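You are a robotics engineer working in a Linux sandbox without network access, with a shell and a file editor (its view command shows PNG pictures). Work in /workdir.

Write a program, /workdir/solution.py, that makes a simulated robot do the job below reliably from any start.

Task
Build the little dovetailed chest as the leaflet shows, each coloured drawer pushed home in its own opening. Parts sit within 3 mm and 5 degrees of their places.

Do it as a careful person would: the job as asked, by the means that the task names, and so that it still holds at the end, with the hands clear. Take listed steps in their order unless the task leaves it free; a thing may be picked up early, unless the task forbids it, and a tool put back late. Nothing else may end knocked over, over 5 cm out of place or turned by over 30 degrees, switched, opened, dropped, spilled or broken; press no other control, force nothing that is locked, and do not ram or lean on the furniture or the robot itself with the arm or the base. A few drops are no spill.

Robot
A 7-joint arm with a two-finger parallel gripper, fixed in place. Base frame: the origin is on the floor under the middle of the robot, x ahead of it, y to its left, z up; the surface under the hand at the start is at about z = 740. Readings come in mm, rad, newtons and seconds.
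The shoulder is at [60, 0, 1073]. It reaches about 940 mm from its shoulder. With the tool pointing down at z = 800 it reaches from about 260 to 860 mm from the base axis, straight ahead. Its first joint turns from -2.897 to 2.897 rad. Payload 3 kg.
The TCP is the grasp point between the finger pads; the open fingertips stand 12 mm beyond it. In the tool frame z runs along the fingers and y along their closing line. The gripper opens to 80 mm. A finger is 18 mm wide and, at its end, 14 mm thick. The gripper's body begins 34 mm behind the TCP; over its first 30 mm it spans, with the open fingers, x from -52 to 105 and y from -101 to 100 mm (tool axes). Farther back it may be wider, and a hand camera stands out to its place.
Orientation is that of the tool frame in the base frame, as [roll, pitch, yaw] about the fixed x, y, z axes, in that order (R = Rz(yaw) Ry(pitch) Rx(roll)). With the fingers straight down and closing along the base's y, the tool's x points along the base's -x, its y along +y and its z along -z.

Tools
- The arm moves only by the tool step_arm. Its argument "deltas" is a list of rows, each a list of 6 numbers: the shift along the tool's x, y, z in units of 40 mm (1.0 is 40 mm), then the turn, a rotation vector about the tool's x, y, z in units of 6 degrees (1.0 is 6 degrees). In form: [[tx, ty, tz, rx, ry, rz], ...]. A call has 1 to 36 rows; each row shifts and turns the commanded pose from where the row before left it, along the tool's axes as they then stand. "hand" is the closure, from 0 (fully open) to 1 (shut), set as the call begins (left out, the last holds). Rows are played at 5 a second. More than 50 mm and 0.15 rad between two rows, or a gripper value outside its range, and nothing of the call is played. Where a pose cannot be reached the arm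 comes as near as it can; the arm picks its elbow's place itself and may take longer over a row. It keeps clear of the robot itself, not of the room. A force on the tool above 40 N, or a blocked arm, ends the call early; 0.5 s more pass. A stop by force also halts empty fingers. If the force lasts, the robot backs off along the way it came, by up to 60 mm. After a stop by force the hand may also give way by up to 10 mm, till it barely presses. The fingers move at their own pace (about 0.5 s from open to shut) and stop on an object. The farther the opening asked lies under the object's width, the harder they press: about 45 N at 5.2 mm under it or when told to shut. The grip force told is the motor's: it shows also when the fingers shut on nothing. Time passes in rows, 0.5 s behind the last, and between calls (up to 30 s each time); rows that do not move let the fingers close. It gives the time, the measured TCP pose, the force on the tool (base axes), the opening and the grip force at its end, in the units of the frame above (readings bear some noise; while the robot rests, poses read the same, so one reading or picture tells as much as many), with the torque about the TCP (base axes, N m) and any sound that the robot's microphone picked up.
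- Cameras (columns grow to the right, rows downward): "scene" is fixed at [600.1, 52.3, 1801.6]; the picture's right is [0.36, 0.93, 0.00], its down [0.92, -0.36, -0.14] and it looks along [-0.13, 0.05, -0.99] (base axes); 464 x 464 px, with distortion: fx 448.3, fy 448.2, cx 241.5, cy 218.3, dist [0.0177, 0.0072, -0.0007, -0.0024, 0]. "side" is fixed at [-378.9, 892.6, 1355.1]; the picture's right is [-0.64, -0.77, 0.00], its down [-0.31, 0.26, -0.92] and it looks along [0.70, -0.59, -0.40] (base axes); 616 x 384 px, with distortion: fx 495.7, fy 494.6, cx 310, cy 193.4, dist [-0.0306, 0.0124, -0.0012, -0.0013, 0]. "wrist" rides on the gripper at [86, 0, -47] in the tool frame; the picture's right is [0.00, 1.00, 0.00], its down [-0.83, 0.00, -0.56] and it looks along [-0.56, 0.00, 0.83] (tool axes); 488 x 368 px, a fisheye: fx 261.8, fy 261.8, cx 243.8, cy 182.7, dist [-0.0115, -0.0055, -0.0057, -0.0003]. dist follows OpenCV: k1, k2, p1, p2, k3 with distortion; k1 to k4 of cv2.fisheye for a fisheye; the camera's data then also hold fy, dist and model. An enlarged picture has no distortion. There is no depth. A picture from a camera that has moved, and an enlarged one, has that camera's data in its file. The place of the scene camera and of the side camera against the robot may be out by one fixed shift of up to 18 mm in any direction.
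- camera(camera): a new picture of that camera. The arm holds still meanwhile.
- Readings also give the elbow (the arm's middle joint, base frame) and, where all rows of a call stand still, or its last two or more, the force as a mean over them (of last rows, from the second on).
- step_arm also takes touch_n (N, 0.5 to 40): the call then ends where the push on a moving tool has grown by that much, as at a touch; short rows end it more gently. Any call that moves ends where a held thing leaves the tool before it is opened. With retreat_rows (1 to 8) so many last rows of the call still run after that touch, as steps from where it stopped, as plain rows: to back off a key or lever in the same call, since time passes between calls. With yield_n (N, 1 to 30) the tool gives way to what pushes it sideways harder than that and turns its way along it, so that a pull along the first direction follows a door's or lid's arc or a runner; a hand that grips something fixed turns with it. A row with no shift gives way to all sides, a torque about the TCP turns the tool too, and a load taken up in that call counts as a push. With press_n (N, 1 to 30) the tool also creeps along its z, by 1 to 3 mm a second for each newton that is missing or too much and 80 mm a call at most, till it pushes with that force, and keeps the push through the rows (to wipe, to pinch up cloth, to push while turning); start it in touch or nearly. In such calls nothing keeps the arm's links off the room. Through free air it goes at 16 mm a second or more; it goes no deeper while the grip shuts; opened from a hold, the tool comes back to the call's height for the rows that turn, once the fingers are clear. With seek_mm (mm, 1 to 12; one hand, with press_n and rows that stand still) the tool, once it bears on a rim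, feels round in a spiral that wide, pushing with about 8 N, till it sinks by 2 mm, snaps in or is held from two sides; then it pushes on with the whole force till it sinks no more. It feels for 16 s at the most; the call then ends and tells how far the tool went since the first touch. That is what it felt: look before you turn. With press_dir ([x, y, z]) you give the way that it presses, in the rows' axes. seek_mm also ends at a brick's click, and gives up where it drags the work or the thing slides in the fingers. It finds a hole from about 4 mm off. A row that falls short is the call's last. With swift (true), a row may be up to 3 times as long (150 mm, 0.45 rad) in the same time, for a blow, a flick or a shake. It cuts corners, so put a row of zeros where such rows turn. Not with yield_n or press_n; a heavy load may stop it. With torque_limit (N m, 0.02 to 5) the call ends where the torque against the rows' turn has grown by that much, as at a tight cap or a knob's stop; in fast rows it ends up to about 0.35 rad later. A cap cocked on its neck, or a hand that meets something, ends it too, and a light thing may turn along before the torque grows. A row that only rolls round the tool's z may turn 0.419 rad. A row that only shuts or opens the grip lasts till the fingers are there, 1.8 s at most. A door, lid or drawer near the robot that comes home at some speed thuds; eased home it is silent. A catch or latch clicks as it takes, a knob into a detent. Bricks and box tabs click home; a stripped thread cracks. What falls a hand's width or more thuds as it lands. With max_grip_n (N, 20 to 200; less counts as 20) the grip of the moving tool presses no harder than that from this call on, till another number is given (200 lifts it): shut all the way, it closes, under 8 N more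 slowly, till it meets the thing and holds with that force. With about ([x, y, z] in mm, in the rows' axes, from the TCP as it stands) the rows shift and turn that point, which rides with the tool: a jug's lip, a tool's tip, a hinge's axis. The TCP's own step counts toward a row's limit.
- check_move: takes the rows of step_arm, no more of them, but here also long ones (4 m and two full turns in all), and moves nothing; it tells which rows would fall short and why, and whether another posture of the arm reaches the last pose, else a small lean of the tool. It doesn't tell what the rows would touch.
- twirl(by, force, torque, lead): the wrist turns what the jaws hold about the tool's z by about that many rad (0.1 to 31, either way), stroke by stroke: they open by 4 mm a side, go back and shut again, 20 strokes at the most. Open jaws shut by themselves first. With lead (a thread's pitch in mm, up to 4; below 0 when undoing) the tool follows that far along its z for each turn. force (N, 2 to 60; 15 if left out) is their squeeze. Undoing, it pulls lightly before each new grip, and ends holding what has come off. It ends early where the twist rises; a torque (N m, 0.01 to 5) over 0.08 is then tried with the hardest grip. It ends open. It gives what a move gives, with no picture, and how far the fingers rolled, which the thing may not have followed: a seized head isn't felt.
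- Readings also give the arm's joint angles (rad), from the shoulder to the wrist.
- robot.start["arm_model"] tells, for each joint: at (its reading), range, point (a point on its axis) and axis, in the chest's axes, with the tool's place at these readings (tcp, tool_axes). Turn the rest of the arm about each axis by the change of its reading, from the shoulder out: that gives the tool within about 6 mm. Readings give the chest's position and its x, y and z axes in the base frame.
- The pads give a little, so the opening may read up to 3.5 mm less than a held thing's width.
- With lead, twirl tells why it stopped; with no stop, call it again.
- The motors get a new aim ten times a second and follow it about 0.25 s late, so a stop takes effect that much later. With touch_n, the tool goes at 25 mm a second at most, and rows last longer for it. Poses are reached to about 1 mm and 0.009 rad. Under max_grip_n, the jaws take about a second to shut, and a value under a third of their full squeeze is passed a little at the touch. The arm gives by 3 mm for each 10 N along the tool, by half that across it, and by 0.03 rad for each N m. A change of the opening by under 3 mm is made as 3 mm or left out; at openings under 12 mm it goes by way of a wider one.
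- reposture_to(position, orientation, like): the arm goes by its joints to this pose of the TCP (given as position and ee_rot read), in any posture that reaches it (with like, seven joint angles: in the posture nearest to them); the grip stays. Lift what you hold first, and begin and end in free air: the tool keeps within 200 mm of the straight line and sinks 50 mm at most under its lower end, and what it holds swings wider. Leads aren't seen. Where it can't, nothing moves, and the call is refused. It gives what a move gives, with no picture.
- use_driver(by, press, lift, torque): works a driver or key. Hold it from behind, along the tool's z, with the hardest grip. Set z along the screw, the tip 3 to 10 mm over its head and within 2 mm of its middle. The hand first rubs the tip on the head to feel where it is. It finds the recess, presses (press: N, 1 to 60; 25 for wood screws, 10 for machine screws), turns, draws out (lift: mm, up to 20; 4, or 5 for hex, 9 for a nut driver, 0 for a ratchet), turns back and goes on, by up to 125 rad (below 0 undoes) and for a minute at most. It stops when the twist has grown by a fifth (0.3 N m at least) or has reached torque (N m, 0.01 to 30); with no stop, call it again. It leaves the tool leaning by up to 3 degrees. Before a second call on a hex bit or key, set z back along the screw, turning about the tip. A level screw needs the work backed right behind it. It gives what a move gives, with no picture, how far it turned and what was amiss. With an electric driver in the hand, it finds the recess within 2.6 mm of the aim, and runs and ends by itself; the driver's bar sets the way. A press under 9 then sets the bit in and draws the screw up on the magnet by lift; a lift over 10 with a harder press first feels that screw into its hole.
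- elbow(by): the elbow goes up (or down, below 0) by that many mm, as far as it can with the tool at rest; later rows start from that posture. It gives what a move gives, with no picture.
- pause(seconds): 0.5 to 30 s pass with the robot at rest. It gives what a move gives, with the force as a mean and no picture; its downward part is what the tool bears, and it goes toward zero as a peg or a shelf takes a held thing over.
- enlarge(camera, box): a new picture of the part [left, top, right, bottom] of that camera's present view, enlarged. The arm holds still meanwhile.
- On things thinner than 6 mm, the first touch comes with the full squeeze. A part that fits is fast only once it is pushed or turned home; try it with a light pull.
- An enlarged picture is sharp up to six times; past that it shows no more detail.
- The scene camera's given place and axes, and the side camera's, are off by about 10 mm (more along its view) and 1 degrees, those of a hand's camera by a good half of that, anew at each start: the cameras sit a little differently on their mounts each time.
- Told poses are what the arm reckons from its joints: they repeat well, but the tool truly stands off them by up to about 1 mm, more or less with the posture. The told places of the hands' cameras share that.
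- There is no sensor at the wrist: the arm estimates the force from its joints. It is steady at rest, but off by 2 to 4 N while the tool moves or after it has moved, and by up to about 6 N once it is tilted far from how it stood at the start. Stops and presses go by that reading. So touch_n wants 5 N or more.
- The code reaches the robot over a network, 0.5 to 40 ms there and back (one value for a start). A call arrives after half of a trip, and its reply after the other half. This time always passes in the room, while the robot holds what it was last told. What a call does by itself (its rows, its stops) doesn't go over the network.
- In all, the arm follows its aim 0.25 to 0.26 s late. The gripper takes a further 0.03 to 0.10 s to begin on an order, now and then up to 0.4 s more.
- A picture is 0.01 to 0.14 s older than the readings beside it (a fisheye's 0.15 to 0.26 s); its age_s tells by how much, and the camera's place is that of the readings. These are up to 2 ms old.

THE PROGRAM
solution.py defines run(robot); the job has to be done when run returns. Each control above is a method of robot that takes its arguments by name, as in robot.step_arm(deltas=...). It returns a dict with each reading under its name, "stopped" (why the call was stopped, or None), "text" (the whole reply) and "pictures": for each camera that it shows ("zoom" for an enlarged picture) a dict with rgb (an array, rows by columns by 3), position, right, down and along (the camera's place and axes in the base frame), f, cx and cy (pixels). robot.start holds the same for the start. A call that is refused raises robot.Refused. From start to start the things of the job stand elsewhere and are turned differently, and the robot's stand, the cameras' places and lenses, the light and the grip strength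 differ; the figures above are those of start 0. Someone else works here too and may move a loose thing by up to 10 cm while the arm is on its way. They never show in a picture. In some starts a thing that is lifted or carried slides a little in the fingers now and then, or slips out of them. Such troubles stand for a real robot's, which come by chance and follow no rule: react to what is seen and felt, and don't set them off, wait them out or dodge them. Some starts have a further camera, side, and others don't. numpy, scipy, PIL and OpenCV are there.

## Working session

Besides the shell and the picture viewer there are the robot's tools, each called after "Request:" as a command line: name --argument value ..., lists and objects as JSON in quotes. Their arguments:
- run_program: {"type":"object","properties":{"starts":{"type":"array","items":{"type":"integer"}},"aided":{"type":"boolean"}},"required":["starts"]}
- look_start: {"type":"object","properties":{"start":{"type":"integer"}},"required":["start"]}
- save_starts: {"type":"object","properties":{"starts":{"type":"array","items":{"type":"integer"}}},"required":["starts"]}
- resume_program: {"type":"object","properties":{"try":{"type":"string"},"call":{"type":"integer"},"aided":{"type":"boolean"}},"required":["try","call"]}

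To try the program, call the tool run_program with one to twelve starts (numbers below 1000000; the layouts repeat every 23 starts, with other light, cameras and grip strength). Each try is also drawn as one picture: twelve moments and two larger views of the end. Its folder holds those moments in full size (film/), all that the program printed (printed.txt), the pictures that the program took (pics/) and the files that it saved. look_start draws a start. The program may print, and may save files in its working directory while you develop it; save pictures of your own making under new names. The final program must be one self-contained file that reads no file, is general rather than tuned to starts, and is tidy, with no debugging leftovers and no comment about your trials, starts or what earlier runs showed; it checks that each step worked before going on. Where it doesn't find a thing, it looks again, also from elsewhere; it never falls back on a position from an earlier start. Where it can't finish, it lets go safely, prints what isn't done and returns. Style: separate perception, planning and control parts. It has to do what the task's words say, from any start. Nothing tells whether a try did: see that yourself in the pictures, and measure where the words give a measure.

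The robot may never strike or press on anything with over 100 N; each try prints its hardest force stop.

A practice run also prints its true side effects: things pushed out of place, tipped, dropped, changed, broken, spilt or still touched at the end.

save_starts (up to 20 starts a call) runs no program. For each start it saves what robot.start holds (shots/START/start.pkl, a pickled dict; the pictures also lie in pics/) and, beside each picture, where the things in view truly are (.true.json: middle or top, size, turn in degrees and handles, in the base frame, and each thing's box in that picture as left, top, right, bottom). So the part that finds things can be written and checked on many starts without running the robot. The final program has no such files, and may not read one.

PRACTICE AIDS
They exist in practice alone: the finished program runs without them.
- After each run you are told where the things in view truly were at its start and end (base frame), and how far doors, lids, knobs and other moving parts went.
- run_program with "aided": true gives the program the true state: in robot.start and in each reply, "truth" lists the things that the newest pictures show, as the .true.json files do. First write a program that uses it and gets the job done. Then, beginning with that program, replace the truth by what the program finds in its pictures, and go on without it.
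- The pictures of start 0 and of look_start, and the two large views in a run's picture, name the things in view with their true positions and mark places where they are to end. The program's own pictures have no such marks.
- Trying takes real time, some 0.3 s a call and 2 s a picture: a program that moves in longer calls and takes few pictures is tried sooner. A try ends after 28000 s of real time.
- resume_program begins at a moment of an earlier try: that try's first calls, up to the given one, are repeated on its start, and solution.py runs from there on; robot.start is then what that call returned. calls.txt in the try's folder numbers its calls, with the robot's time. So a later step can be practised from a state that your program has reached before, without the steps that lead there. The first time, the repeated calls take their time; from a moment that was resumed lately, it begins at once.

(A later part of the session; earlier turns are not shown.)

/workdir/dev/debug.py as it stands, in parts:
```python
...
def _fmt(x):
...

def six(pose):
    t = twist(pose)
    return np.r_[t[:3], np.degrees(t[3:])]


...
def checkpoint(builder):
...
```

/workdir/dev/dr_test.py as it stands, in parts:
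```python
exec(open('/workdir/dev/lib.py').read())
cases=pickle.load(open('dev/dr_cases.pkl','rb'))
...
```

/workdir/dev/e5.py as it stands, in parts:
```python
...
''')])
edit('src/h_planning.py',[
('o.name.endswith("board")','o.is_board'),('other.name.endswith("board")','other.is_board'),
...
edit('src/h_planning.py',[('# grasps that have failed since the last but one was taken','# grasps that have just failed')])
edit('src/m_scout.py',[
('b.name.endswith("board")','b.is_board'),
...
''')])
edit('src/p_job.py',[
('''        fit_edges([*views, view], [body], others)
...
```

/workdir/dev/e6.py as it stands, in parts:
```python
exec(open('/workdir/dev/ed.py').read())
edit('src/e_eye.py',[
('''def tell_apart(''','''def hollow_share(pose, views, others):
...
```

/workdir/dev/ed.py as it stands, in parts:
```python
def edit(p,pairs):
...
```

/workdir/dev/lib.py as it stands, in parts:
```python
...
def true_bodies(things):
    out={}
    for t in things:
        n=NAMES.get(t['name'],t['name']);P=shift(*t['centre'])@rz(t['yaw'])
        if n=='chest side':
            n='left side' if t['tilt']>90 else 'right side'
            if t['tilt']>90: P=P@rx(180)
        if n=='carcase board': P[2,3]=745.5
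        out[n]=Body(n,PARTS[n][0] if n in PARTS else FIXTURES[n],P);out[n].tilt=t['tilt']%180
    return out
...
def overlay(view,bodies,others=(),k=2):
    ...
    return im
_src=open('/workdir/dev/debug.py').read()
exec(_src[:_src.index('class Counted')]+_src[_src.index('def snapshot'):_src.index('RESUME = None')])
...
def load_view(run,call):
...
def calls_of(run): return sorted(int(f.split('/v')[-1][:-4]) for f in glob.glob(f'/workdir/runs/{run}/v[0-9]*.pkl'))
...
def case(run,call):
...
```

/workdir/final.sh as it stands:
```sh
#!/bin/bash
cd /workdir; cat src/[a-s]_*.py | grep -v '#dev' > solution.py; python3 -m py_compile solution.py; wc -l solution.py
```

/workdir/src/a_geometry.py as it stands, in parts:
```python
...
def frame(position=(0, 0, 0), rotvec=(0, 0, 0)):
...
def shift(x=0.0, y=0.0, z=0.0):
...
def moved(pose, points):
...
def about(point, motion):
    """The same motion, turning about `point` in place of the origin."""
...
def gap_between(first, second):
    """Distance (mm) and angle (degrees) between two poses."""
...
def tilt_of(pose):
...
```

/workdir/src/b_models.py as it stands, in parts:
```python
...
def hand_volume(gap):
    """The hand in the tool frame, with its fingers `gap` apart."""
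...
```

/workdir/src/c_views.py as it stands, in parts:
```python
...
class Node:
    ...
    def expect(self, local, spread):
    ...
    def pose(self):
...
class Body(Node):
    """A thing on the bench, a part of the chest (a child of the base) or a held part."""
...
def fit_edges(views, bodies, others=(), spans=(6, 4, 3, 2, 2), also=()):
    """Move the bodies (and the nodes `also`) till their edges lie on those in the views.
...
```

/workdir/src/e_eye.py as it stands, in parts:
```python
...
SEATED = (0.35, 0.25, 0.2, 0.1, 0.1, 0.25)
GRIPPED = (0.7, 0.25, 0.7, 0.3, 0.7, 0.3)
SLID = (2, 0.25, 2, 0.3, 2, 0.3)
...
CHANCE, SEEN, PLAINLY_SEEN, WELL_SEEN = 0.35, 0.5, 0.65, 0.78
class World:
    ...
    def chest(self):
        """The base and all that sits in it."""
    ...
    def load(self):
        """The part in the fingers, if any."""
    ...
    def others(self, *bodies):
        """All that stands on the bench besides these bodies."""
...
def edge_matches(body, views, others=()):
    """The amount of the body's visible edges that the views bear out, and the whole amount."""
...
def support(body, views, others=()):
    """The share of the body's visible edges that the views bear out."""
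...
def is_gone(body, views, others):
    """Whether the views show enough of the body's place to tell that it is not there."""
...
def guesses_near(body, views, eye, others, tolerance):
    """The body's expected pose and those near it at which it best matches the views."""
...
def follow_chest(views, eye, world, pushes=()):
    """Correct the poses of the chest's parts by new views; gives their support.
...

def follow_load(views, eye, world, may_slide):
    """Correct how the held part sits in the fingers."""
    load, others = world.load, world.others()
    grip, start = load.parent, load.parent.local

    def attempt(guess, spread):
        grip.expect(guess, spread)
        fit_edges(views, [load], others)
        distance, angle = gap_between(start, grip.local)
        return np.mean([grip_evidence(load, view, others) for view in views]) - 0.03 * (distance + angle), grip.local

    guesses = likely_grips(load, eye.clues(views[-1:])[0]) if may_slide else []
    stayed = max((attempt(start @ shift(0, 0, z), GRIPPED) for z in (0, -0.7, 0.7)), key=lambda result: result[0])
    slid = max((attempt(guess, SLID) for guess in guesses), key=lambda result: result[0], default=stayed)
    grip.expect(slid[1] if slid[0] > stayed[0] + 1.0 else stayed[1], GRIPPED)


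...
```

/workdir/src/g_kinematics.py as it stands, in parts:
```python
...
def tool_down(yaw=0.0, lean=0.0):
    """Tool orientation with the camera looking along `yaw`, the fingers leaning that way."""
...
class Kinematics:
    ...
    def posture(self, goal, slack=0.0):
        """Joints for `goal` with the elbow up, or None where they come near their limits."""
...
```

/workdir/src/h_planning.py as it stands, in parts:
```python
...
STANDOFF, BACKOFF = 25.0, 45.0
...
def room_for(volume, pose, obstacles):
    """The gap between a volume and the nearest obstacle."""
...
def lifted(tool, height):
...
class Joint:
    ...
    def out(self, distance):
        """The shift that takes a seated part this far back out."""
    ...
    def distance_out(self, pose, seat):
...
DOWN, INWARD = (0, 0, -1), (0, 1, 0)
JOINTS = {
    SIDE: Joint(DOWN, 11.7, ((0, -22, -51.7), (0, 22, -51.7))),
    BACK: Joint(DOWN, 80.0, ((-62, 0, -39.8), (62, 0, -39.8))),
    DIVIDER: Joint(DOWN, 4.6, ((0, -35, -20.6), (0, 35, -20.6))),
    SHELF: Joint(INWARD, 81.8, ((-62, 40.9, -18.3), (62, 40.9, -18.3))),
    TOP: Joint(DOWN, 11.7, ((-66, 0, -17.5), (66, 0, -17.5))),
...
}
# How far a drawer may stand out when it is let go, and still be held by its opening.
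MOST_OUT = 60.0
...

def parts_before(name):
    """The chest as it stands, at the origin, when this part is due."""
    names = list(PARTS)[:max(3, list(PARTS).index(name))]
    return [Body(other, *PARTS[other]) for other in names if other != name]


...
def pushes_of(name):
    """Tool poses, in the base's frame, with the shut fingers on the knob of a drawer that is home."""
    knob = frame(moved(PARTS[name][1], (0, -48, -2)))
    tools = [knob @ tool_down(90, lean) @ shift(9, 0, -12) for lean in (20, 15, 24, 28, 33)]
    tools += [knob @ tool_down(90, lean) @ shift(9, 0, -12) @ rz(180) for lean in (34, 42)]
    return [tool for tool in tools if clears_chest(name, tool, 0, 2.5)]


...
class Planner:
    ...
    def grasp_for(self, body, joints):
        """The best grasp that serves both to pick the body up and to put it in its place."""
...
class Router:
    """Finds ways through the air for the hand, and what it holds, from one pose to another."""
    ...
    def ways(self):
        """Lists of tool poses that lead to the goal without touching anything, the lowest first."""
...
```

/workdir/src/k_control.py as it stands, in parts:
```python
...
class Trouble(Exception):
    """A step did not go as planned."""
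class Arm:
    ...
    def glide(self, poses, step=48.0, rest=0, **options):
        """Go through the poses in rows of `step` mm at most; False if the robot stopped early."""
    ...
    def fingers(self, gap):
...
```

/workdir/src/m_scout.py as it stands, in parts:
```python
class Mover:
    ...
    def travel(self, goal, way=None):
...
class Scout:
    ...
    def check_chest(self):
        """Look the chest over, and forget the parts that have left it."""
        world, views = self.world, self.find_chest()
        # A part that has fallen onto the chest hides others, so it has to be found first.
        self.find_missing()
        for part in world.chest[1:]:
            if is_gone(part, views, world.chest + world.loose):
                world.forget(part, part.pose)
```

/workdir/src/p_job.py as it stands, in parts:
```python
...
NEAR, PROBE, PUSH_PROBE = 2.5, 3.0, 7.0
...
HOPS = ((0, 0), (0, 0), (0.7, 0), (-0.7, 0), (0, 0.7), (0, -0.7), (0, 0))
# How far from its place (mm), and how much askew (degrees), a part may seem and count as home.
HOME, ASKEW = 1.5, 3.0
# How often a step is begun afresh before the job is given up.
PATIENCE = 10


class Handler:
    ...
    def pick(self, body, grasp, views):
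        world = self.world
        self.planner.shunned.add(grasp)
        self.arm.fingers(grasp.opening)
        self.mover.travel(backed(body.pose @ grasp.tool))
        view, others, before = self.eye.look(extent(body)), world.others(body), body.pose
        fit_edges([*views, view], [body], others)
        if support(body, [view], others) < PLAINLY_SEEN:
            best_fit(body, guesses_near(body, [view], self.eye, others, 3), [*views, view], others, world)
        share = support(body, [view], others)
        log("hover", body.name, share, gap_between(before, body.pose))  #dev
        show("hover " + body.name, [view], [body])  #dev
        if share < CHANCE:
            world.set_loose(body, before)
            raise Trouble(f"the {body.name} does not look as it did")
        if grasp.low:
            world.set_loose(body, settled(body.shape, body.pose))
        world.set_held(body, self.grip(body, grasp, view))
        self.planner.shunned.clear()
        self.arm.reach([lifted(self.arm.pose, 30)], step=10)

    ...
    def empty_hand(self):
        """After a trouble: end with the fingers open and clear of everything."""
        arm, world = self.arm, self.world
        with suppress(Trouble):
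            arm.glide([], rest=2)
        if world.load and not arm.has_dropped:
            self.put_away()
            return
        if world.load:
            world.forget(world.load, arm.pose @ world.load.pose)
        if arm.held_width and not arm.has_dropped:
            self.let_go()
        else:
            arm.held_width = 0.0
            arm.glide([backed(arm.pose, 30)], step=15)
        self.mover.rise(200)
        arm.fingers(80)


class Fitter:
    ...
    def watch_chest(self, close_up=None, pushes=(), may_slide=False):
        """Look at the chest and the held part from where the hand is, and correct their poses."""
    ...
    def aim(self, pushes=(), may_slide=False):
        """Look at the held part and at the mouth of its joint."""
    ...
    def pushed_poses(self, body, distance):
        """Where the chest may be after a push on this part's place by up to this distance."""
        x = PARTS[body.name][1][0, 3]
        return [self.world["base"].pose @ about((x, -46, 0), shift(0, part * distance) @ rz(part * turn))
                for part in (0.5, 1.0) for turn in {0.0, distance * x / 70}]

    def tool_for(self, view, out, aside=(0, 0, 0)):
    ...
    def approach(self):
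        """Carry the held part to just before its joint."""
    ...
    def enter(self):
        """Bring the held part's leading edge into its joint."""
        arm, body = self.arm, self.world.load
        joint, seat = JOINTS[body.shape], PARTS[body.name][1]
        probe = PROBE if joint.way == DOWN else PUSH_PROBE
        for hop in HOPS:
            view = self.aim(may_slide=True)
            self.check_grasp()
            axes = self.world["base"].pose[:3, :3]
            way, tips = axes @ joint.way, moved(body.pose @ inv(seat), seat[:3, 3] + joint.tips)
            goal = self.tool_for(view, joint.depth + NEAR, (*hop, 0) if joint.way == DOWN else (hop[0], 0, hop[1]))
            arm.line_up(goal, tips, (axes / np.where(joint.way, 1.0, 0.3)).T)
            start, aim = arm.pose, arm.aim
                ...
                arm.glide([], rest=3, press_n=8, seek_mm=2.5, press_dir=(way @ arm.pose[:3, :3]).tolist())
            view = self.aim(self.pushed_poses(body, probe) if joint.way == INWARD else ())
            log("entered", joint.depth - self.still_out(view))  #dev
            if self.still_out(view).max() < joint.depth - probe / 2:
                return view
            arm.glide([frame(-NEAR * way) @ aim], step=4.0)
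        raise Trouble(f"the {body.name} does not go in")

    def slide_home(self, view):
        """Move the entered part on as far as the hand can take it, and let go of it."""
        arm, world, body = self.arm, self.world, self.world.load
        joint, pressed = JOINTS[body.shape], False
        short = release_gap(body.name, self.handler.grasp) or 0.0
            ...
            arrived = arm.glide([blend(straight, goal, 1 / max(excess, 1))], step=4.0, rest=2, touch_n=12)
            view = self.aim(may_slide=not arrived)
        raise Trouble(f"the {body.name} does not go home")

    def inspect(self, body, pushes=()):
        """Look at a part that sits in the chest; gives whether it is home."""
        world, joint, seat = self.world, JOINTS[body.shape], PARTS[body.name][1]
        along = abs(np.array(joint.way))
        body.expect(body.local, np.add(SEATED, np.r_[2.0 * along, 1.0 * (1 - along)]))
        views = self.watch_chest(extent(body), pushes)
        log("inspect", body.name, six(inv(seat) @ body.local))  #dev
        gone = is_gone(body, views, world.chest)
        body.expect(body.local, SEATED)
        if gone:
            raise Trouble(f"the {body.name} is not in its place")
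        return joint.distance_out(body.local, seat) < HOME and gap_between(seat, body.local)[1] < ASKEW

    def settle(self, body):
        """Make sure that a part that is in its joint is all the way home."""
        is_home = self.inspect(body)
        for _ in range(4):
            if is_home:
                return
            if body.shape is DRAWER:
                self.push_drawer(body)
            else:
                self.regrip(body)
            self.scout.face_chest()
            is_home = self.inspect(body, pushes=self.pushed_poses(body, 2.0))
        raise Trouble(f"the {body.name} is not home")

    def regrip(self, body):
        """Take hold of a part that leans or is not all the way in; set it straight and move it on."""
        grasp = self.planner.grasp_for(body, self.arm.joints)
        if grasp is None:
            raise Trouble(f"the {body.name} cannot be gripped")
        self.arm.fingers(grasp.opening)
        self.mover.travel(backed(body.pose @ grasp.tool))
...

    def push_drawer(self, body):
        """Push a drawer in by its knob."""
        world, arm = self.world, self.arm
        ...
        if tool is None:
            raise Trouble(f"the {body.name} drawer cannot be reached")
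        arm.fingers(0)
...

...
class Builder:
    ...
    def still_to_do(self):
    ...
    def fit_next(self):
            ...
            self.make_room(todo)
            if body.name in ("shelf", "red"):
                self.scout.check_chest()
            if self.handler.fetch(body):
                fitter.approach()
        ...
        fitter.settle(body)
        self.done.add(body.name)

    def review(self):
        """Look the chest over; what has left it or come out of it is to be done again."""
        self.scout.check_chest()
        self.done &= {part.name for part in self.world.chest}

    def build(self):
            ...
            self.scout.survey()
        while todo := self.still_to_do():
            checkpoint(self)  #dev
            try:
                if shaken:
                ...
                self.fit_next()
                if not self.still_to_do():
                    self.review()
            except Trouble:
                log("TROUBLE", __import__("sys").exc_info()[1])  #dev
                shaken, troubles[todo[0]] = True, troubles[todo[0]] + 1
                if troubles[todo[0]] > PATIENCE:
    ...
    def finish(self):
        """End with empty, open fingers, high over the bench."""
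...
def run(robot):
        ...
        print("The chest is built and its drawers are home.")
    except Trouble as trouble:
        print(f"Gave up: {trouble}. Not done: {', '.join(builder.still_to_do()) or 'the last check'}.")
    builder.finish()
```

View /workdir/v/a.png

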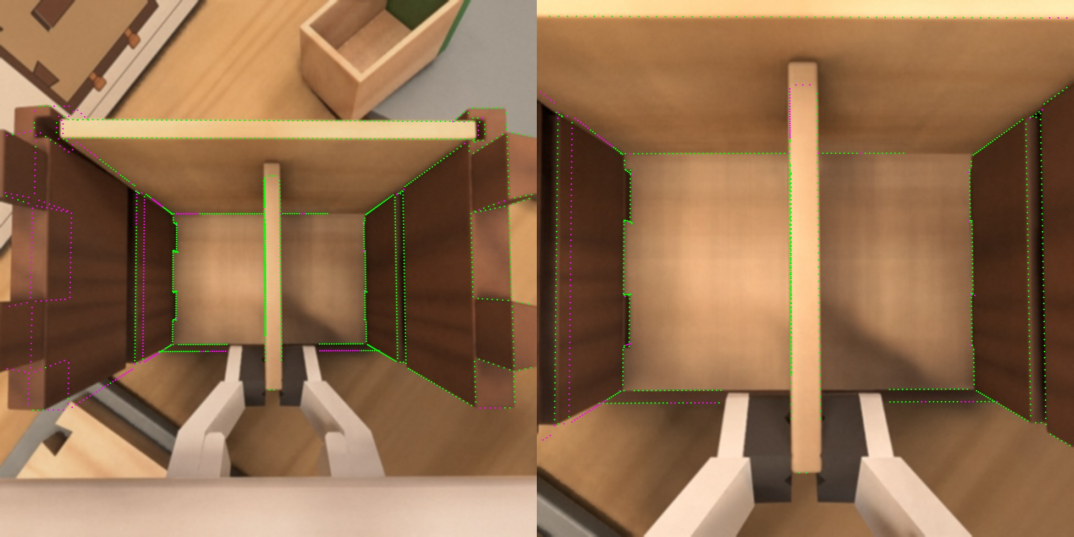

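```bash
cd /workdir && cat > /tmp/t.py <<'EOF'
exec(open('/workdir/dev/lib.py').read())
run='046_start50014'
for c in calls_of(run):
    if 140<c<170:
        v,w,e=load_view(run,c);s=w['left side'];m,t=edge_matches(s,[v],w.others(s))
        print(c,'%.2f %d'%(m/(t+1),t),six(v.tool.local)[:3],'room %.1f'%room_for(hand_volume(round(80)),v.tool.local,[s]))
b=case(run,160);w=b.world;d=w['divider'];print(six(d.pose),six(w['base'].pose))
v,w2,e=load_view(run,166);l=w2.load
start=lifted(d.pose@inv(l.pose),30);K=b.planner.arm
R=Router(K,w2,6,start,K.posture(start),v.tool.local);way=next(R.ways())
for p in way: print(six(inv(w['base'].pose)@p)[:3],'hand %.1f load %.1f'%(room_for(hand_volume(6),p,[w2['left side']]),room_for(DIVIDER,p@l.pose,[w2['left side']])))
EOF
python3 /tmp/t.py; sed -n 155,168p runs/046_start50014/calls.txt
```

```text
141 0.55 231 [458.2 578.3 909.5] room 40.0
142 0.55 231 [458.2 578.3 909.5] room 40.0
144 0.41 166 [458.1 579.6 874.4] room 32.6
145 0.35 166 [458.1 579.6 874.4] room 32.6
147 0.39 90 [458.4 580.3 839.8] room 16.7
148 0.37 90 [458.4 580.3 839.8] room 16.7
150 0.53 83 [458.3 580.6 832.2] room 14.3
151 0.49 83 [458.3 580.6 832.2] room 14.3
154 0.53 229 [458.8 595.7 874.1] room 32.5
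155 0.51 221 [458.8 595.7 874.1] room 32.5
157 0.00 0 [184.5 581.8 871.3] room 40.0
160 0.00 0 [222.4 652.6 818.6] room 34.1
166 0.31 364 [375.9 612.7 822.8] room 2.4
167 0.42 188 [375.9 612.7 822.8] room 2.4
[177.29 602.05 771.43   0.14  -0.31 138.26] [421.83 607.44 753.07  -0.    -0.07 -96.26]
[  -1.24 -218.63   70.99] hand 40.0 load 40.0
[  -2.3  -201.79   73.19] hand 40.0 load 40.0
[  -3.02 -184.11   77.85] hand 39.2 load 40.0
[  -3.5  -166.06  105.12] hand 39.6 load 40.0
[  -3.85 -148.12  111.45] hand 32.5 load 40.0
[  -4.1  -130.71  111.43] hand 29.1 load 40.0
[  -4.22 -114.15  186.35] hand 40.0 load 40.0
[ -4.32 -98.89 187.9 ] hand 40.0 load 40.0
[ -4.31 -85.16 187.89] hand 40.0 load 40.0
[ -4.14 -73.2  187.88] hand 40.0 load 40.0
[ -3.72 -63.2  187.03] hand 40.0 load 40.0
[ -2.96 -55.3  178.3 ] hand 40.0 load 40.0
[ -1.71 -49.61 166.08] hand 40.0 load 40.0
[ -0.09 -46.11 157.85] hand 40.0 load 40.0
[ -0.16 -46.18  69.76] hand 14.8 load 40.0
155 319.9 s enlarge
156 323.3 s step_arm
157 323.4 s enlarge
158 324.8 s step_arm
159 328.9 s step_arm
160 328.9 s enlarge
161 329.7 s step_arm
162 331.2 s step_arm
163 332.1 s step_arm
164 333.6 s step_arm
165 341.1 s step_arm
166 341.1 s enlarge
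167 341.1 s enlarge
168 345.4 s step_arm
```

```bash
cd /workdir && cat > /tmp/t.py <<'EOF'
exec(open('/workdir/dev/lib.py').read())
run='046_start50014'
ims=[]
for c in calls_of(run):
    if 117<c<170:
        v,w,e=load_view(run,c);s=w['left side'];m,t=edge_matches(s,[v],w.others(s))
        if t>50:
            s.expect(s.local,(3,.3,.3,.1,4,.3));fit_edges([v],w.chest,[w.load] if w.load else [],(8,6,4,3,2,2));m2,t2=edge_matches(s,[v],w.others(s))
            print(c,'%.2f %d -> %.2f'%(m/(t+1),t,m2/(t2+1)),six(inv(PARTS['left side'][1])@s.local))
        if c in (136,141,154): ims.append(overlay(load_view(run,c)[0],load_view(run,c)[1].chest,k=1.3))
cv2.imwrite('v/a.png',np.hstack(ims))
EOF
python3 /tmp/t.py
```

```text
118 0.70 173 -> 0.85 [-0.2   0.24  0.1   0.02  0.01  0.14]
119 0.69 173 -> 0.86 [-0.07  0.27  0.05  0.02  0.2   0.11]
131 0.50 198 -> 0.58 [0.18 0.19 0.13 0.09 0.15 0.1 ]
132 0.43 198 -> 0.59 [0.26 0.15 0.11 0.09 0.14 0.09]
136 0.49 221 -> 0.57 [0.34 0.14 0.05 0.06 0.2  0.04]
137 0.48 221 -> 0.57 [0.37 0.16 0.03 0.06 0.17 0.05]
141 0.55 231 -> 0.55 [ 0.34  0.03 -0.06  0.01  0.17  0.02]
142 0.55 231 -> 0.55 [ 0.28  0.03 -0.1   0.01  0.15  0.02]
144 0.41 166 -> 0.57 [ 1.09 -0.15 -0.24 -0.   -1.18  0.05]
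145 0.35 166 -> 0.58 [ 0.98 -0.15 -0.21  0.   -1.06  0.05]
147 0.39 90 -> 0.64 [ 3.14 -0.16 -0.14  0.09 -2.94  0.16]
148 0.37 90 -> 0.62 [ 2.8  -0.06  0.    0.07 -3.24  0.17]
150 0.53 83 -> 0.65 [ 2.92 -0.   -0.14  0.04 -1.82  0.29]
151 0.49 83 -> 0.66 [ 3.01  0.01 -0.14  0.04 -2.22  0.3 ]
154 0.53 229 -> 0.65 [ 0.93  0.02  0.06 -0.14  1.66  0.63]
155 0.51 221 -> 0.64 [ 0.92  0.04  0.03 -0.16  1.2   0.63]
166 0.31 364 -> 0.41 [ 1.56  0.16 -0.16 -0.2   0.23  0.04]
167 0.42 188 -> 0.49 [ 1.31  0.04  0.11 -0.21  0.57  0.58]
```

View /workdir/v/a.png

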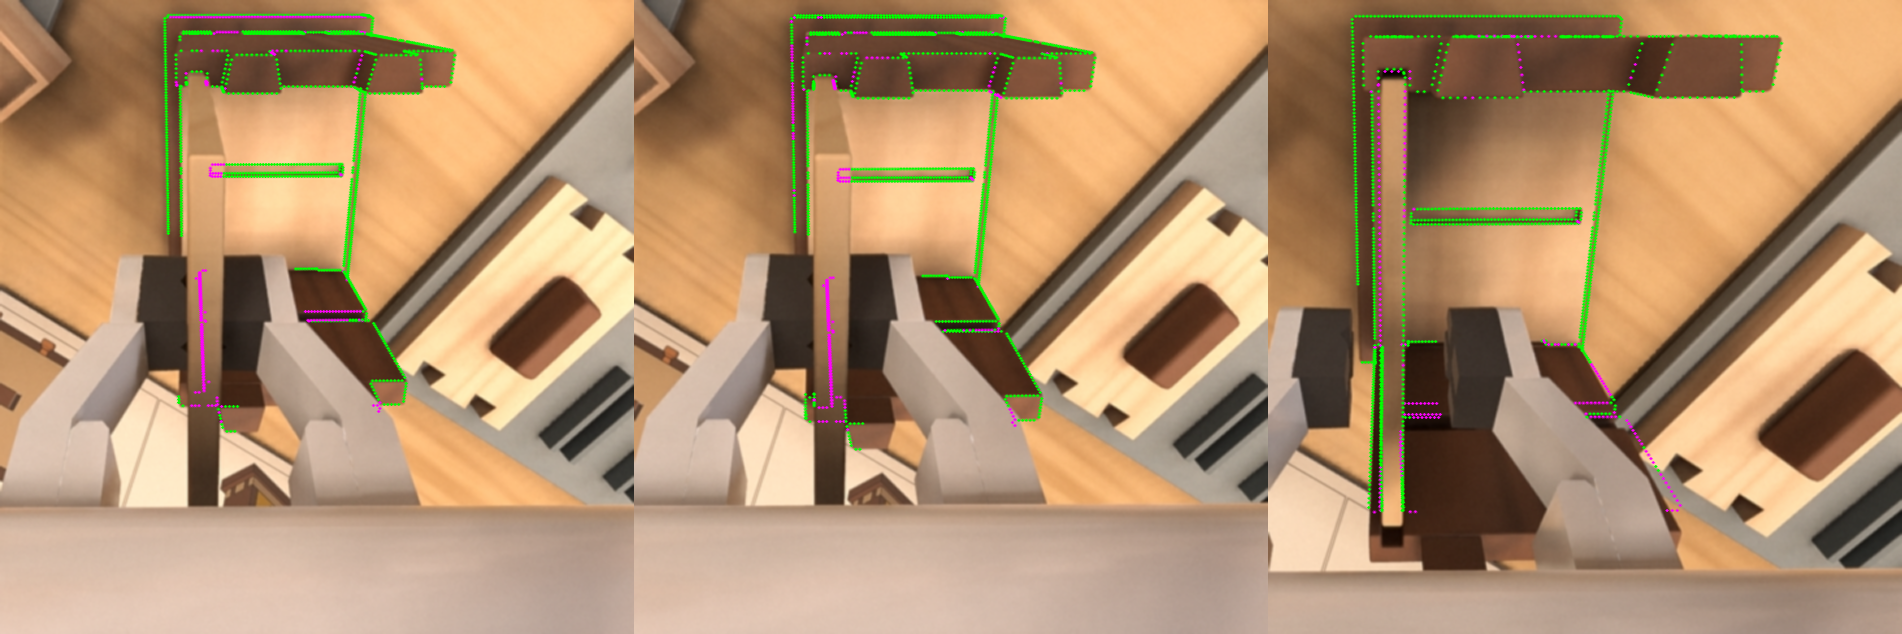

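```bash
cd /workdir && cat > /tmp/t.py <<'EOF'
import glob,re,os,numpy as np,pickle,collections
S=collections.defaultdict(list);C=[]
for d in sorted(glob.glob('runs/0[34]*_start*')):
    if not os.path.exists(d+'/log.txt') or int(d[5:8])<36: continue
    cur=None
    for l in open(d+'/log.txt'):
        m=re.match(r'\[(\d+) \d+s\] check chest ([\d.]+)',l)
        if m:
            cur=m[1]
            if float(m[2])>.5: C.append((d[5:],int(cur)))
        m=re.match(r'\[(\d+) \d+s\]   gone\? ([a-z ]+) ([\d.]+) ([\d.]+)',l)
        if m and m[1]==cur and float(m[4])>40: S[m[2]].append((float(m[3]),float(m[4]),d[5:],cur))
pickle.dump(C,open('dev/chk_cases.pkl','wb'));print(len(C))
for k,v in S.items():
    v.sort();print(k,len(v),'median %.2f tot %d'%(v[len(v)//2][0],np.median([x[1] for x in v])),[(x[0],int(x[1]),x[2][:3]+'_'+x[2][9:],x[3]) for x in v[:4]])
EOF
python3 /tmp/t.py; grep "inspect red\|pushed\|check chest" runs/046_start50019/log.txt | cut -c1-140
```

```text
266
left side 196 median 0.81 tot 393 [(0.29, 653, '046_50014', '183'), (0.42, 410, '046_15077', '1357'), (0.48, 419, '046_15077', '1353'), (0.64, 470, '042_106', '512')]
divider 193 median 0.86 tot 91 [(0.26, 88, '046_50011', '386'), (0.69, 83, '040_30', '691'), (0.69, 83, '043_119', '470'), (0.69, 350, '041_36', '193')]
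back 59 median 0.87 tot 335 [(0.71, 397, '046_50014', '183'), (0.75, 309, '045_4812', '244'), (0.77, 339, '041_34', '237'), (0.78, 332, '042_111', '206')]
right side 196 median 0.82 tot 385 [(0.7, 478, '046_50012', '463'), (0.72, 358, '045_138456', '494'), (0.73, 358, '040_30', '503'), (0.73, 373, '043_121', '445')]
top 139 median 0.87 tot 1009 [(0.77, 1010, '046_50015', '464'), (0.79, 852, '046_50015', '287'), (0.79, 1000, '046_15077', '1357'), (0.79, 1029, '041_37', '690')]
shelf 138 median 0.84 tot 352 [(0.36, 358, '046_15077', '1026'), (0.48, 359, '046_15077', '1012'), (0.6, 350, '039_21', '334'), (0.64, 372, '046_15077', '1268')]
green 43 median 0.68 tot 216 [(0.57, 255, '043_121', '445'), (0.58, 221, '046_50021', '492'), (0.59, 258, '046_50013', '534'), (0.6, 217, '046_50020', '460')]
blue 44 median 0.75 tot 209 [(0.61, 228, '042_107', '493'), (0.61, 243, '046_50014', '552'), (0.64, 219, '043_116', '487'), (0.65, 264, '046_50015', '464')]
yellow 46 median 0.86 tot 162 [(0.61, 164, '043_116', '487'), (0.63, 162, '043_118', '471'), (0.64, 161, '043_121', '445'), (0.65, 162, '042_110', '448')]
red 48 median 0.73 tot 167 [(0.18, 164, '046_50011', '371'), (0.37, 164, '046_50019', '585'), (0.47, 173, '046_50016', '622'), (0.56, 171, '043_113', '475')]
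[211 388s] check chest 0.82 [505.89 279.52 753.33  -0.04   0.1  141.72]
[282 497s] check chest 0.78 [505.78 279.09 753.14  -0.     0.06 141.5 ]
[320 554s] inspect red [ -0.07 -51.94  -0.32   1.71  -0.2    1.09]
[323 563s] pushed [-1.2  2.1 -3.2] [-0.64 -0.36  0.4   0.05 -0.05  0.07]
[329 568s] inspect red [ 0.21 -0.43 -0.04 -1.85 -0.03  0.19]
[413 730s] check chest 0.25 [449.42 210.   753.36  -0.01   0.01 138.21]
[423 756s] check chest 0.80 [453.82 196.8  753.37   0.02   0.   166.95]
[467 870s] pushed [ 1.2 -1.5 -0.4] [ 0.73  0.01 -0.13  0.19 -0.09 -0.05]
[507 937s] pushed [-0.6 -0.4 -1.8] [-1.18  0.42 -0.15 -0.16 -0.09  0.29]
[575 1050s] pushed [ 0.6  0.1 -1.8] [-0.47  0.08  0.49 -0.15  0.11 -0.01]
[585 1062s] check chest 0.77 [453.08 227.02 753.51  -0.01   0.08  92.82]
```

```bash
cd /workdir && cat > /tmp/e.py <<'EOF'
exec(open('/workdir/dev/ed.py').read())
edit('src/e_eye.py',[('''def follow_load(''','''def follow_part(part, views, eye, world, shifts):
    """Correct the pose of a part of the chest if it fits clearly better leaning, or at one of these shifts."""
    others, state = world.others(part), {node: node.local for node in (part, *(view.tool for view in views))}

    def attempt(local):
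        part.expect(local, SHIFTED)
        fit_edges(views, [part], others)
        return support(part, views, others), part.local

    matched, total = edge_matches(part, views, others)
    if total < 40 or matched > PLAINLY_SEEN * total:
        return
    guesses = [inv(world["base"].pose) @ pose for pose in guesses_near(part, views, eye, (), 4)]
    guesses += [step @ PARTS[part.name][1] for step in shifts]
    share, local = max(map(attempt, guesses), key=lambda result: result[0])
    log("  follow part", part.name, matched / total, share, six(inv(PARTS[part.name][1]) @ local))  #dev
    if share > max(SEEN, matched / total + 0.1):
        state[part] = local
    for node, local in state.items():
        node.local = local
    part.expect(part.local, SEATED)


def follow_load('''),('''GRIPPED = (''','''SHIFTED = (3, 3, 2, 2, 3, 2)
GRIPPED = (''')])
edit('src/m_scout.py',[('''        """Look the chest over, and forget the parts that have left it."""''','''        """Look the chest over; follow the parts that have shifted in it, and forget those that have left it."""'''),
('''        for part in world.chest[1:]:
            if is_gone''','''        for part in world.chest[1:]:
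            follow_part(part, views, self.eye, world, [JOINTS[part.shape].out(out) for out in (2, 4, 7)])
            if is_gone''')])
edit('src/h_planning.py',[('''def parts_before(''','''def is_home(part):
    seat = PARTS[part.name][1]
    return JOINTS[part.shape].distance_out(part.local, seat) < HOME and gap_between(seat, part.local)[1] < ASKEW


def parts_before('''),('''# How far a drawer may stand out''','''# How far from its place (mm), and how much askew (degrees), a part may seem and count as home.
HOME, ASKEW = 1.5, 3.0
# How far a drawer may stand out''')])
edit('src/p_job.py',[('''# How far from its place (mm), and how much askew (degrees), a part may seem and count as home.
HOME, ASKEW = 1.5, 3.0
# How often a step is begun afresh before the job is given up.
PATIENCE = 10
''','''# The parts after which the whole chest is looked over, since the next ones need it to be square.
REVIEWED_AFTER = ("divider", "shelf", "top")
# What makes a step start afresh (geometry that breaks down on a misread picture does, too), and how often.
SETBACKS, PATIENCE = (Trouble, LookupError, ValueError), 10
'''),
('''            arm.glide([frame(-NEAR * way) @ aim], step=4.0)
''','''            arm.glide([frame(-NEAR * way) @ aim], step=4.0)
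            if joint.way == INWARD:
                # The try may have pushed the chest, and from close by the part hides most of it.
                self.mover.travel(lifted(frame(-STANDOFF * way) @ aim, 150))
                self.watch_chest(pushes=[self.world["base"].pose])
                self.approach()
'''),
('''            view = self.aim(may_slide=not arrived)
''','''            before = world["base"].pose
            view = self.aim(self.pushed_poses(body, stroke), may_slide=not arrived)
            if gap_between(before, world["base"].pose)[0] > 15:
                break
'''),
('''            view = self.aim(self.pushed_poses(body, probe) if joint.way == INWARD else ())
''','''            view = self.aim(self.pushed_poses(body, probe))
'''),
('''        x = PARTS[body.name][1][0, 3]
        return [self.world["base"].pose @ about((x, -46, 0), shift(0, part * distance) @ rz(part * turn))
                for part in (0.5, 1.0) for turn in {0.0, distance * x / 70}]
''','''        if JOINTS[body.shape].way == DOWN:
            return []
        x = PARTS[body.name][1][0, 3]
        return [self.world["base"].pose @ about((x, -46, 0), shift(0, part * distance) @ rz(part * turn))
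                for part in (0.5, 1.0) for turn in {0.0, distance * x / 70}]
'''),
('''        """Look at a part that sits in the chest; gives whether it is home."""
        world, joint, seat = self.world, JOINTS[body.shape], PARTS[body.name][1]
        along = abs(np.array(joint.way))
''','''        """Look how far in a part of the chest sits."""
        along = abs(np.array(JOINTS[body.shape].way))
'''),
('''six(inv(seat) @ body.local))  #dev
        gone = is_gone(body, views, world.chest)''','''six(inv(PARTS[body.name][1]) @ body.local))  #dev
        gone = is_gone(body, views, self.world.chest)'''),
('''        return joint.distance_out(body.local, seat) < HOME and gap_between(seat, body.local)[1] < ASKEW
''',''),
('''        is_home = self.inspect(body)
        for _ in range(4):
            if is_home:
''','''        self.inspect(body)
        for _ in range(4):
            if is_home(body):
'''),
('''            is_home = self.inspect(body, pushes=self.pushed_poses(body, 2.0))
''','''            self.inspect(body, [self.world["base"].pose, *self.pushed_poses(body, 2.0)])
'''),
('''            if body.name in ("shelf", "red"):
                self.scout.check_chest()
''',''),
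('''        self.done.add(body.name)
''','''        self.done.add(body.name)
        if body.name in REVIEWED_AFTER or not self.still_to_do():
            self.review()
'''),
('''        self.done &= {part.name for part in self.world.chest}
''','''        self.done &= {"base", *(part.name for part in self.world.chest[1:] if is_home(part))}
'''),
('''                if not self.still_to_do():
                    self.review()
            except Trouble:
                log("TROUBLE", __import__("sys").exc_info()[1])  #dev
''','''            except SETBACKS:
                log("TROUBLE", trouble_text())  #dev
'''),
('''    except Trouble as trouble:
        print(f"Gave up: {trouble}. Not done: {', '.join(builder.still_to_do()) or 'the last check'}.")
    builder.finish()''','''    except SETBACKS as trouble:
        print(f"Gave up: {trouble}. Not done: {', '.join(builder.still_to_do()) or 'the last check'}.")
    finally:
        builder.finish()'''),
('''        with suppress(Trouble):
            self.handler.empty_hand()''','''        with suppress(SETBACKS):
            self.handler.empty_hand()'''),
('''        while todo := self.still_to_do():
            checkpoint(self)  #dev
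''','''        while todo := self.still_to_do():
            checkpoint(self)  #dev
''')])
edit('dev/debug.py',[('''def six(''','''def trouble_text():
    e = __import__("sys").exc_info()[1]
    return e if isinstance(e, Trouble) else "UNEXPECTED " + traceback.format_exc()


def six(''')])
EOF
python3 /tmp/e.py; sed -i 's/with suppress(SETBACKS)/with suppress(*SETBACKS)/' src/p_job.py; cat > dev/chk_test.py <<'EOF'
exec(open('/workdir/dev/lib.py').read())
C=pickle.load(open('dev/chk_cases.pkl','rb'))
C=[c for c in C if int(c[0][:3])>=42]
for run,call in C[int(sys.argv[1])::2]:
    cs=[c for c in calls_of(run) if c<=call][-2:]
    v,w,e=load_view(run,cs[1]);v0=load_view(run,cs[0])[0];v0.mount=e.mount;vs=[v0,v]
    def log(*a): pass
    follow_chest(vs,e,w,[w['base'].pose])
    def log(*a): print(run[:3]+'_'+run[9:],call,*[_fmt(x) for x in a[1:]],end=' ');said.append(1)
    for p in w.chest[1:]:
        said=[];t=time.time()
        follow_part(p,vs,e,w,[JOINTS[p.shape].out(o) for o in (2,4,7)])
        if said or not is_home(p): print('' if is_home(p) else 'NOT HOME '+p.name,'%.0fs'%(time.time()-t),flush=True)
EOF
(python3 dev/chk_test.py 0 > /tmp/sr0.txt 2>&1 & python3 dev/chk_test.py 1 > /tmp/sr1.txt 2>&1; wait); cat /tmp/sr0.txt /tmp/sr1.txt
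```

```text
042_102 489 green 0.61 0.63 [-0.86  0.17 -0.26 -0.15  0.75 -0.04]  2s
042_104 466 green 0.64 0.63 [-0.5  -0.19  0.55  0.35  0.07 -0.21]  2s
042_107 493 green 0.60 0.65 [ 1.4  -0.7   0.73 -0.15 -0.1  -1.6 ]  2s
042_107 493 blue 0.58 0.61 [ 1.01 -0.27  0.63  0.04 -0.22 -0.03]  1s
042_111 481 blue 0.65 0.62 [-0.17 -0.64  1.85  0.36  0.24  0.04]  1s
042_111 481 green 0.61 0.62 [ 0.07  0.48 -0.16  0.02  0.21  0.02]  2s
043_113 475 red 0.53 0.80 [-0.63 -1.24  2.21 -0.63 -0.06  0.48]  2s
043_115 485 green 0.61 0.63 [ 0.31 -0.08  0.44  0.44 -0.23 -0.23]  2s
043_121 445 green 0.58 0.64 [ 0.53  0.09 -0.02  0.04 -0.21 -0.26]  2s
046_15077 1026 shelf 0.36 0.85 [ 0.35 -2.06 -0.57 -0.13  0.03 -0.64] NOT HOME shelf 1s
NOT HOME shelf 0s
046_15077 1268 shelf 0.64 0.84 [-0.11 -2.85 -0.33 -0.23  0.02 -0.29] NOT HOME shelf 1s
046_50011 371 red 0.05 0.60 [-0.58 -1.14 -0.23  2.52  0.79  0.04]  2s
046_50011 371 shelf 0.33 0.41 [-0.34 -2.79 -0.36  2.77 -0.98 -0.05]  2s
046_50011 371 divider 0.18 0.21 [-0.67  0.4  -2.16 -1.34 -0.26 -0.28]  1s
046_50012 463 red 0.61 0.63 [ 0.85 -0.25  0.84 -0.35  0.05  0.03]  1s
046_50013 481 red 0.63 0.69 [ 0.29 -0.33  1.06 -0.29  0.13  0.15]  1s
046_50014 183 left side 0.29 0.76 [ 4.94  0.37 -0.19 -0.08 -4.96 -0.28] NOT HOME left side 1s
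046_50017 511 green 0.61 0.62 [-0.16 -0.29  1.07  0.28 -0.24 -0.09]  2s
046_50019 585 red 0.29 0.77 [ 0.16 -2.51  0.36  0.09  0.79  0.2 ] NOT HOME red 1s
046_50021 492 green 0.61 0.57 [-0.93  0.27 -0.01  0.13 -0.01  0.05]  1s
042_106 512 green 0.60 0.67 [-1.33 -0.47  1.22  0.26 -0.03 -0.17]  2s
042_106 512 left side 0.64 0.67 [ 0.13  0.22 -0.38 -0.25  0.47  0.08]  2s
042_110 448 red 0.63 0.78 [ 0.06  0.47 -1.7  -2.09  0.19 -0.56]  1s
042_110 448 yellow 0.64 0.69 [ 0.32 -1.23  1.36 -0.19  0.25 -0.31]  2s
043_108 488 green 0.60 0.60 [-0.17 -0.63  0.56  0.28 -0.06 -0.57]  3s
043_116 487 red 0.63 0.74 [ 1.01 -0.46  1.13 -0.4  -0.15 -0.35]  2s
043_116 487 green 0.63 0.68 [ 0.74 -0.03  0.38  0.15 -0.09 -0.13]  2s
043_116 487 blue 0.58 0.63 [ 0.82 -0.56  1.43  1.02 -0.32 -0.01]  2s
043_118 471 yellow 0.65 0.75 [-0.7  -0.55  1.45  0.02  0.03  0.23]  2s
046_15077 1012 shelf 0.48 0.82 [ 0.3  -1.55 -0.56  0.11 -0.15 -0.12] NOT HOME shelf 1s
NOT HOME shelf 0s
046_15077 1264 shelf 0.65 0.86 [-0.06 -2.66 -0.51 -0.35 -0.03 -0.34] NOT HOME shelf 1s
046_50011 386 divider 0.26 0.66 [ 7.2   0.32  0.19  0.05 14.44 -4.08] NOT HOME divider 1s
046_50013 534 green 0.59 0.61 [-0.08  0.36  0.06  0.    0.14  0.14]  1s
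046_50014 552 blue 0.60 0.61 [-0.04  0.43 -0.48 -1.   -0.7  -0.48]  1s
046_50015 464 green 0.61 0.62 [-0.84 -0.53  0.44 -0.01  0.1  -0.66]  1s
046_50015 464 blue 0.62 0.64 [ 0.34  0.03  0.63 -0.18 -0.07 -0.72]  2s
046_50019 423 red 0.40 0.60 [ 0.48  1.33  2.49  1.4  -0.25 -0.24]  2s
046_50019 423 shelf 0.02 0.42 [ -5.76 -16.59  -3.33   5.05  -0.41  -0.15]  2s
046_50019 423 divider 0.11 0.11 [-0.3   0.34 -0.64  0.29  0.13  0.06]  2s
046_50020 460 green 0.57 0.59 [-0.55 -0.02  0.26  0.11  0.1  -0.46]  1s
```

```bash
cd /workdir && cat > /tmp/e.py <<'EOF'
exec(open('/workdir/dev/ed.py').read())
edit('src/h_planning.py',[('''    """Tool poses, in the base's frame, with the shut fingers on the knob of a drawer that is home."""
    knob = frame(moved(PARTS[name][1], (0, -48, -2)))
    tools = [knob @ tool_down(90, lean) @ shift(9, 0, -12) for lean in (20, 15, 24, 28, 33)]
    tools += [knob @ tool_down''','''    """Tool poses, in the base's frame, with the shut fingers on the front of a drawer or shelf that is home."""
    shape, seat = PARTS[name]
    front = frame(moved(seat, (0, -48, -2) if shape is DRAWER else (0, -41, 9)))
    tools = [front @ tool_down(90, lean) @ shift(9, 0, -12) for lean in (20, 15, 24, 28, 33)]
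    tools += [front @ tool_down''')])
edit('src/p_job.py',[('''            if body.shape is DRAWER:
                self.push_drawer(body)
            else:
                self.regrip(body)
''','''            if body.shape is not DRAWER and (grasp := self.planner.grasp_for(body, self.arm.joints)):
                self.regrip(body, grasp)
            elif JOINTS[body.shape].way == INWARD:
                self.push_in(body)
'''),('''    def regrip(self, body):''','''    def regrip(self, body, grasp):'''),
('''        grasp = self.planner.grasp_for(body, self.arm.joints)
        if grasp is None:
            raise Trouble(f"the {body.name} cannot be gripped")
        self.arm.fingers(grasp.opening)''','''        self.arm.fingers(grasp.opening)'''),
('''    def push_drawer(self, body):
        """Push a drawer in by its knob."""''','''    def push_in(self, body):
        """Push a drawer, or the shelf, in with the shut fingers."""'''),
('''the {body.name} drawer cannot be reached''','''the {body.name} cannot be reached''')])
EOF
python3 /tmp/e.py; cat > /tmp/t.py <<'EOF'
exec(open('/workdir/dev/lib.py').read())
rest=[Body(n,*PARTS[n]) for n in PARTS if n!='shelf']
for t in pushes_of('shelf'): print(round(tilt_of(t)),room_for(hand_volume(0),t,rest))
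EOF
python3 /tmp/t.py; ./final.sh; python3 dev/unused.py; ./build.sh dev/debug.py; cat sm.sh
```

```text
20 0.21809387
15 0.21022415
24 0.22593689
28 0.23511505
33 0.24839783
34 0.25128937
42 0.27705765
2906 solution.py
unused def run
unused local set_loose {'self'}
unused local set_held {'self'}
unused name lit
unused name TOOL_SPREAD
undefined set()
long []
#!/bin/bash
# sm.sh NNN : one-screen summary of a run
cd /workdir; for d in $(ls -d runs/$1_* | sort -V); do echo "== $d $(tail -1 $d/log.txt)"; ./lg.sh ${d#runs/} '^$' ${2:-130} | grep -E "${3:-TROUBLE|INJECT|shove|stage|Error|fell short|SOUND|blocked|left the tool}" | head -${4:-14}; done
```

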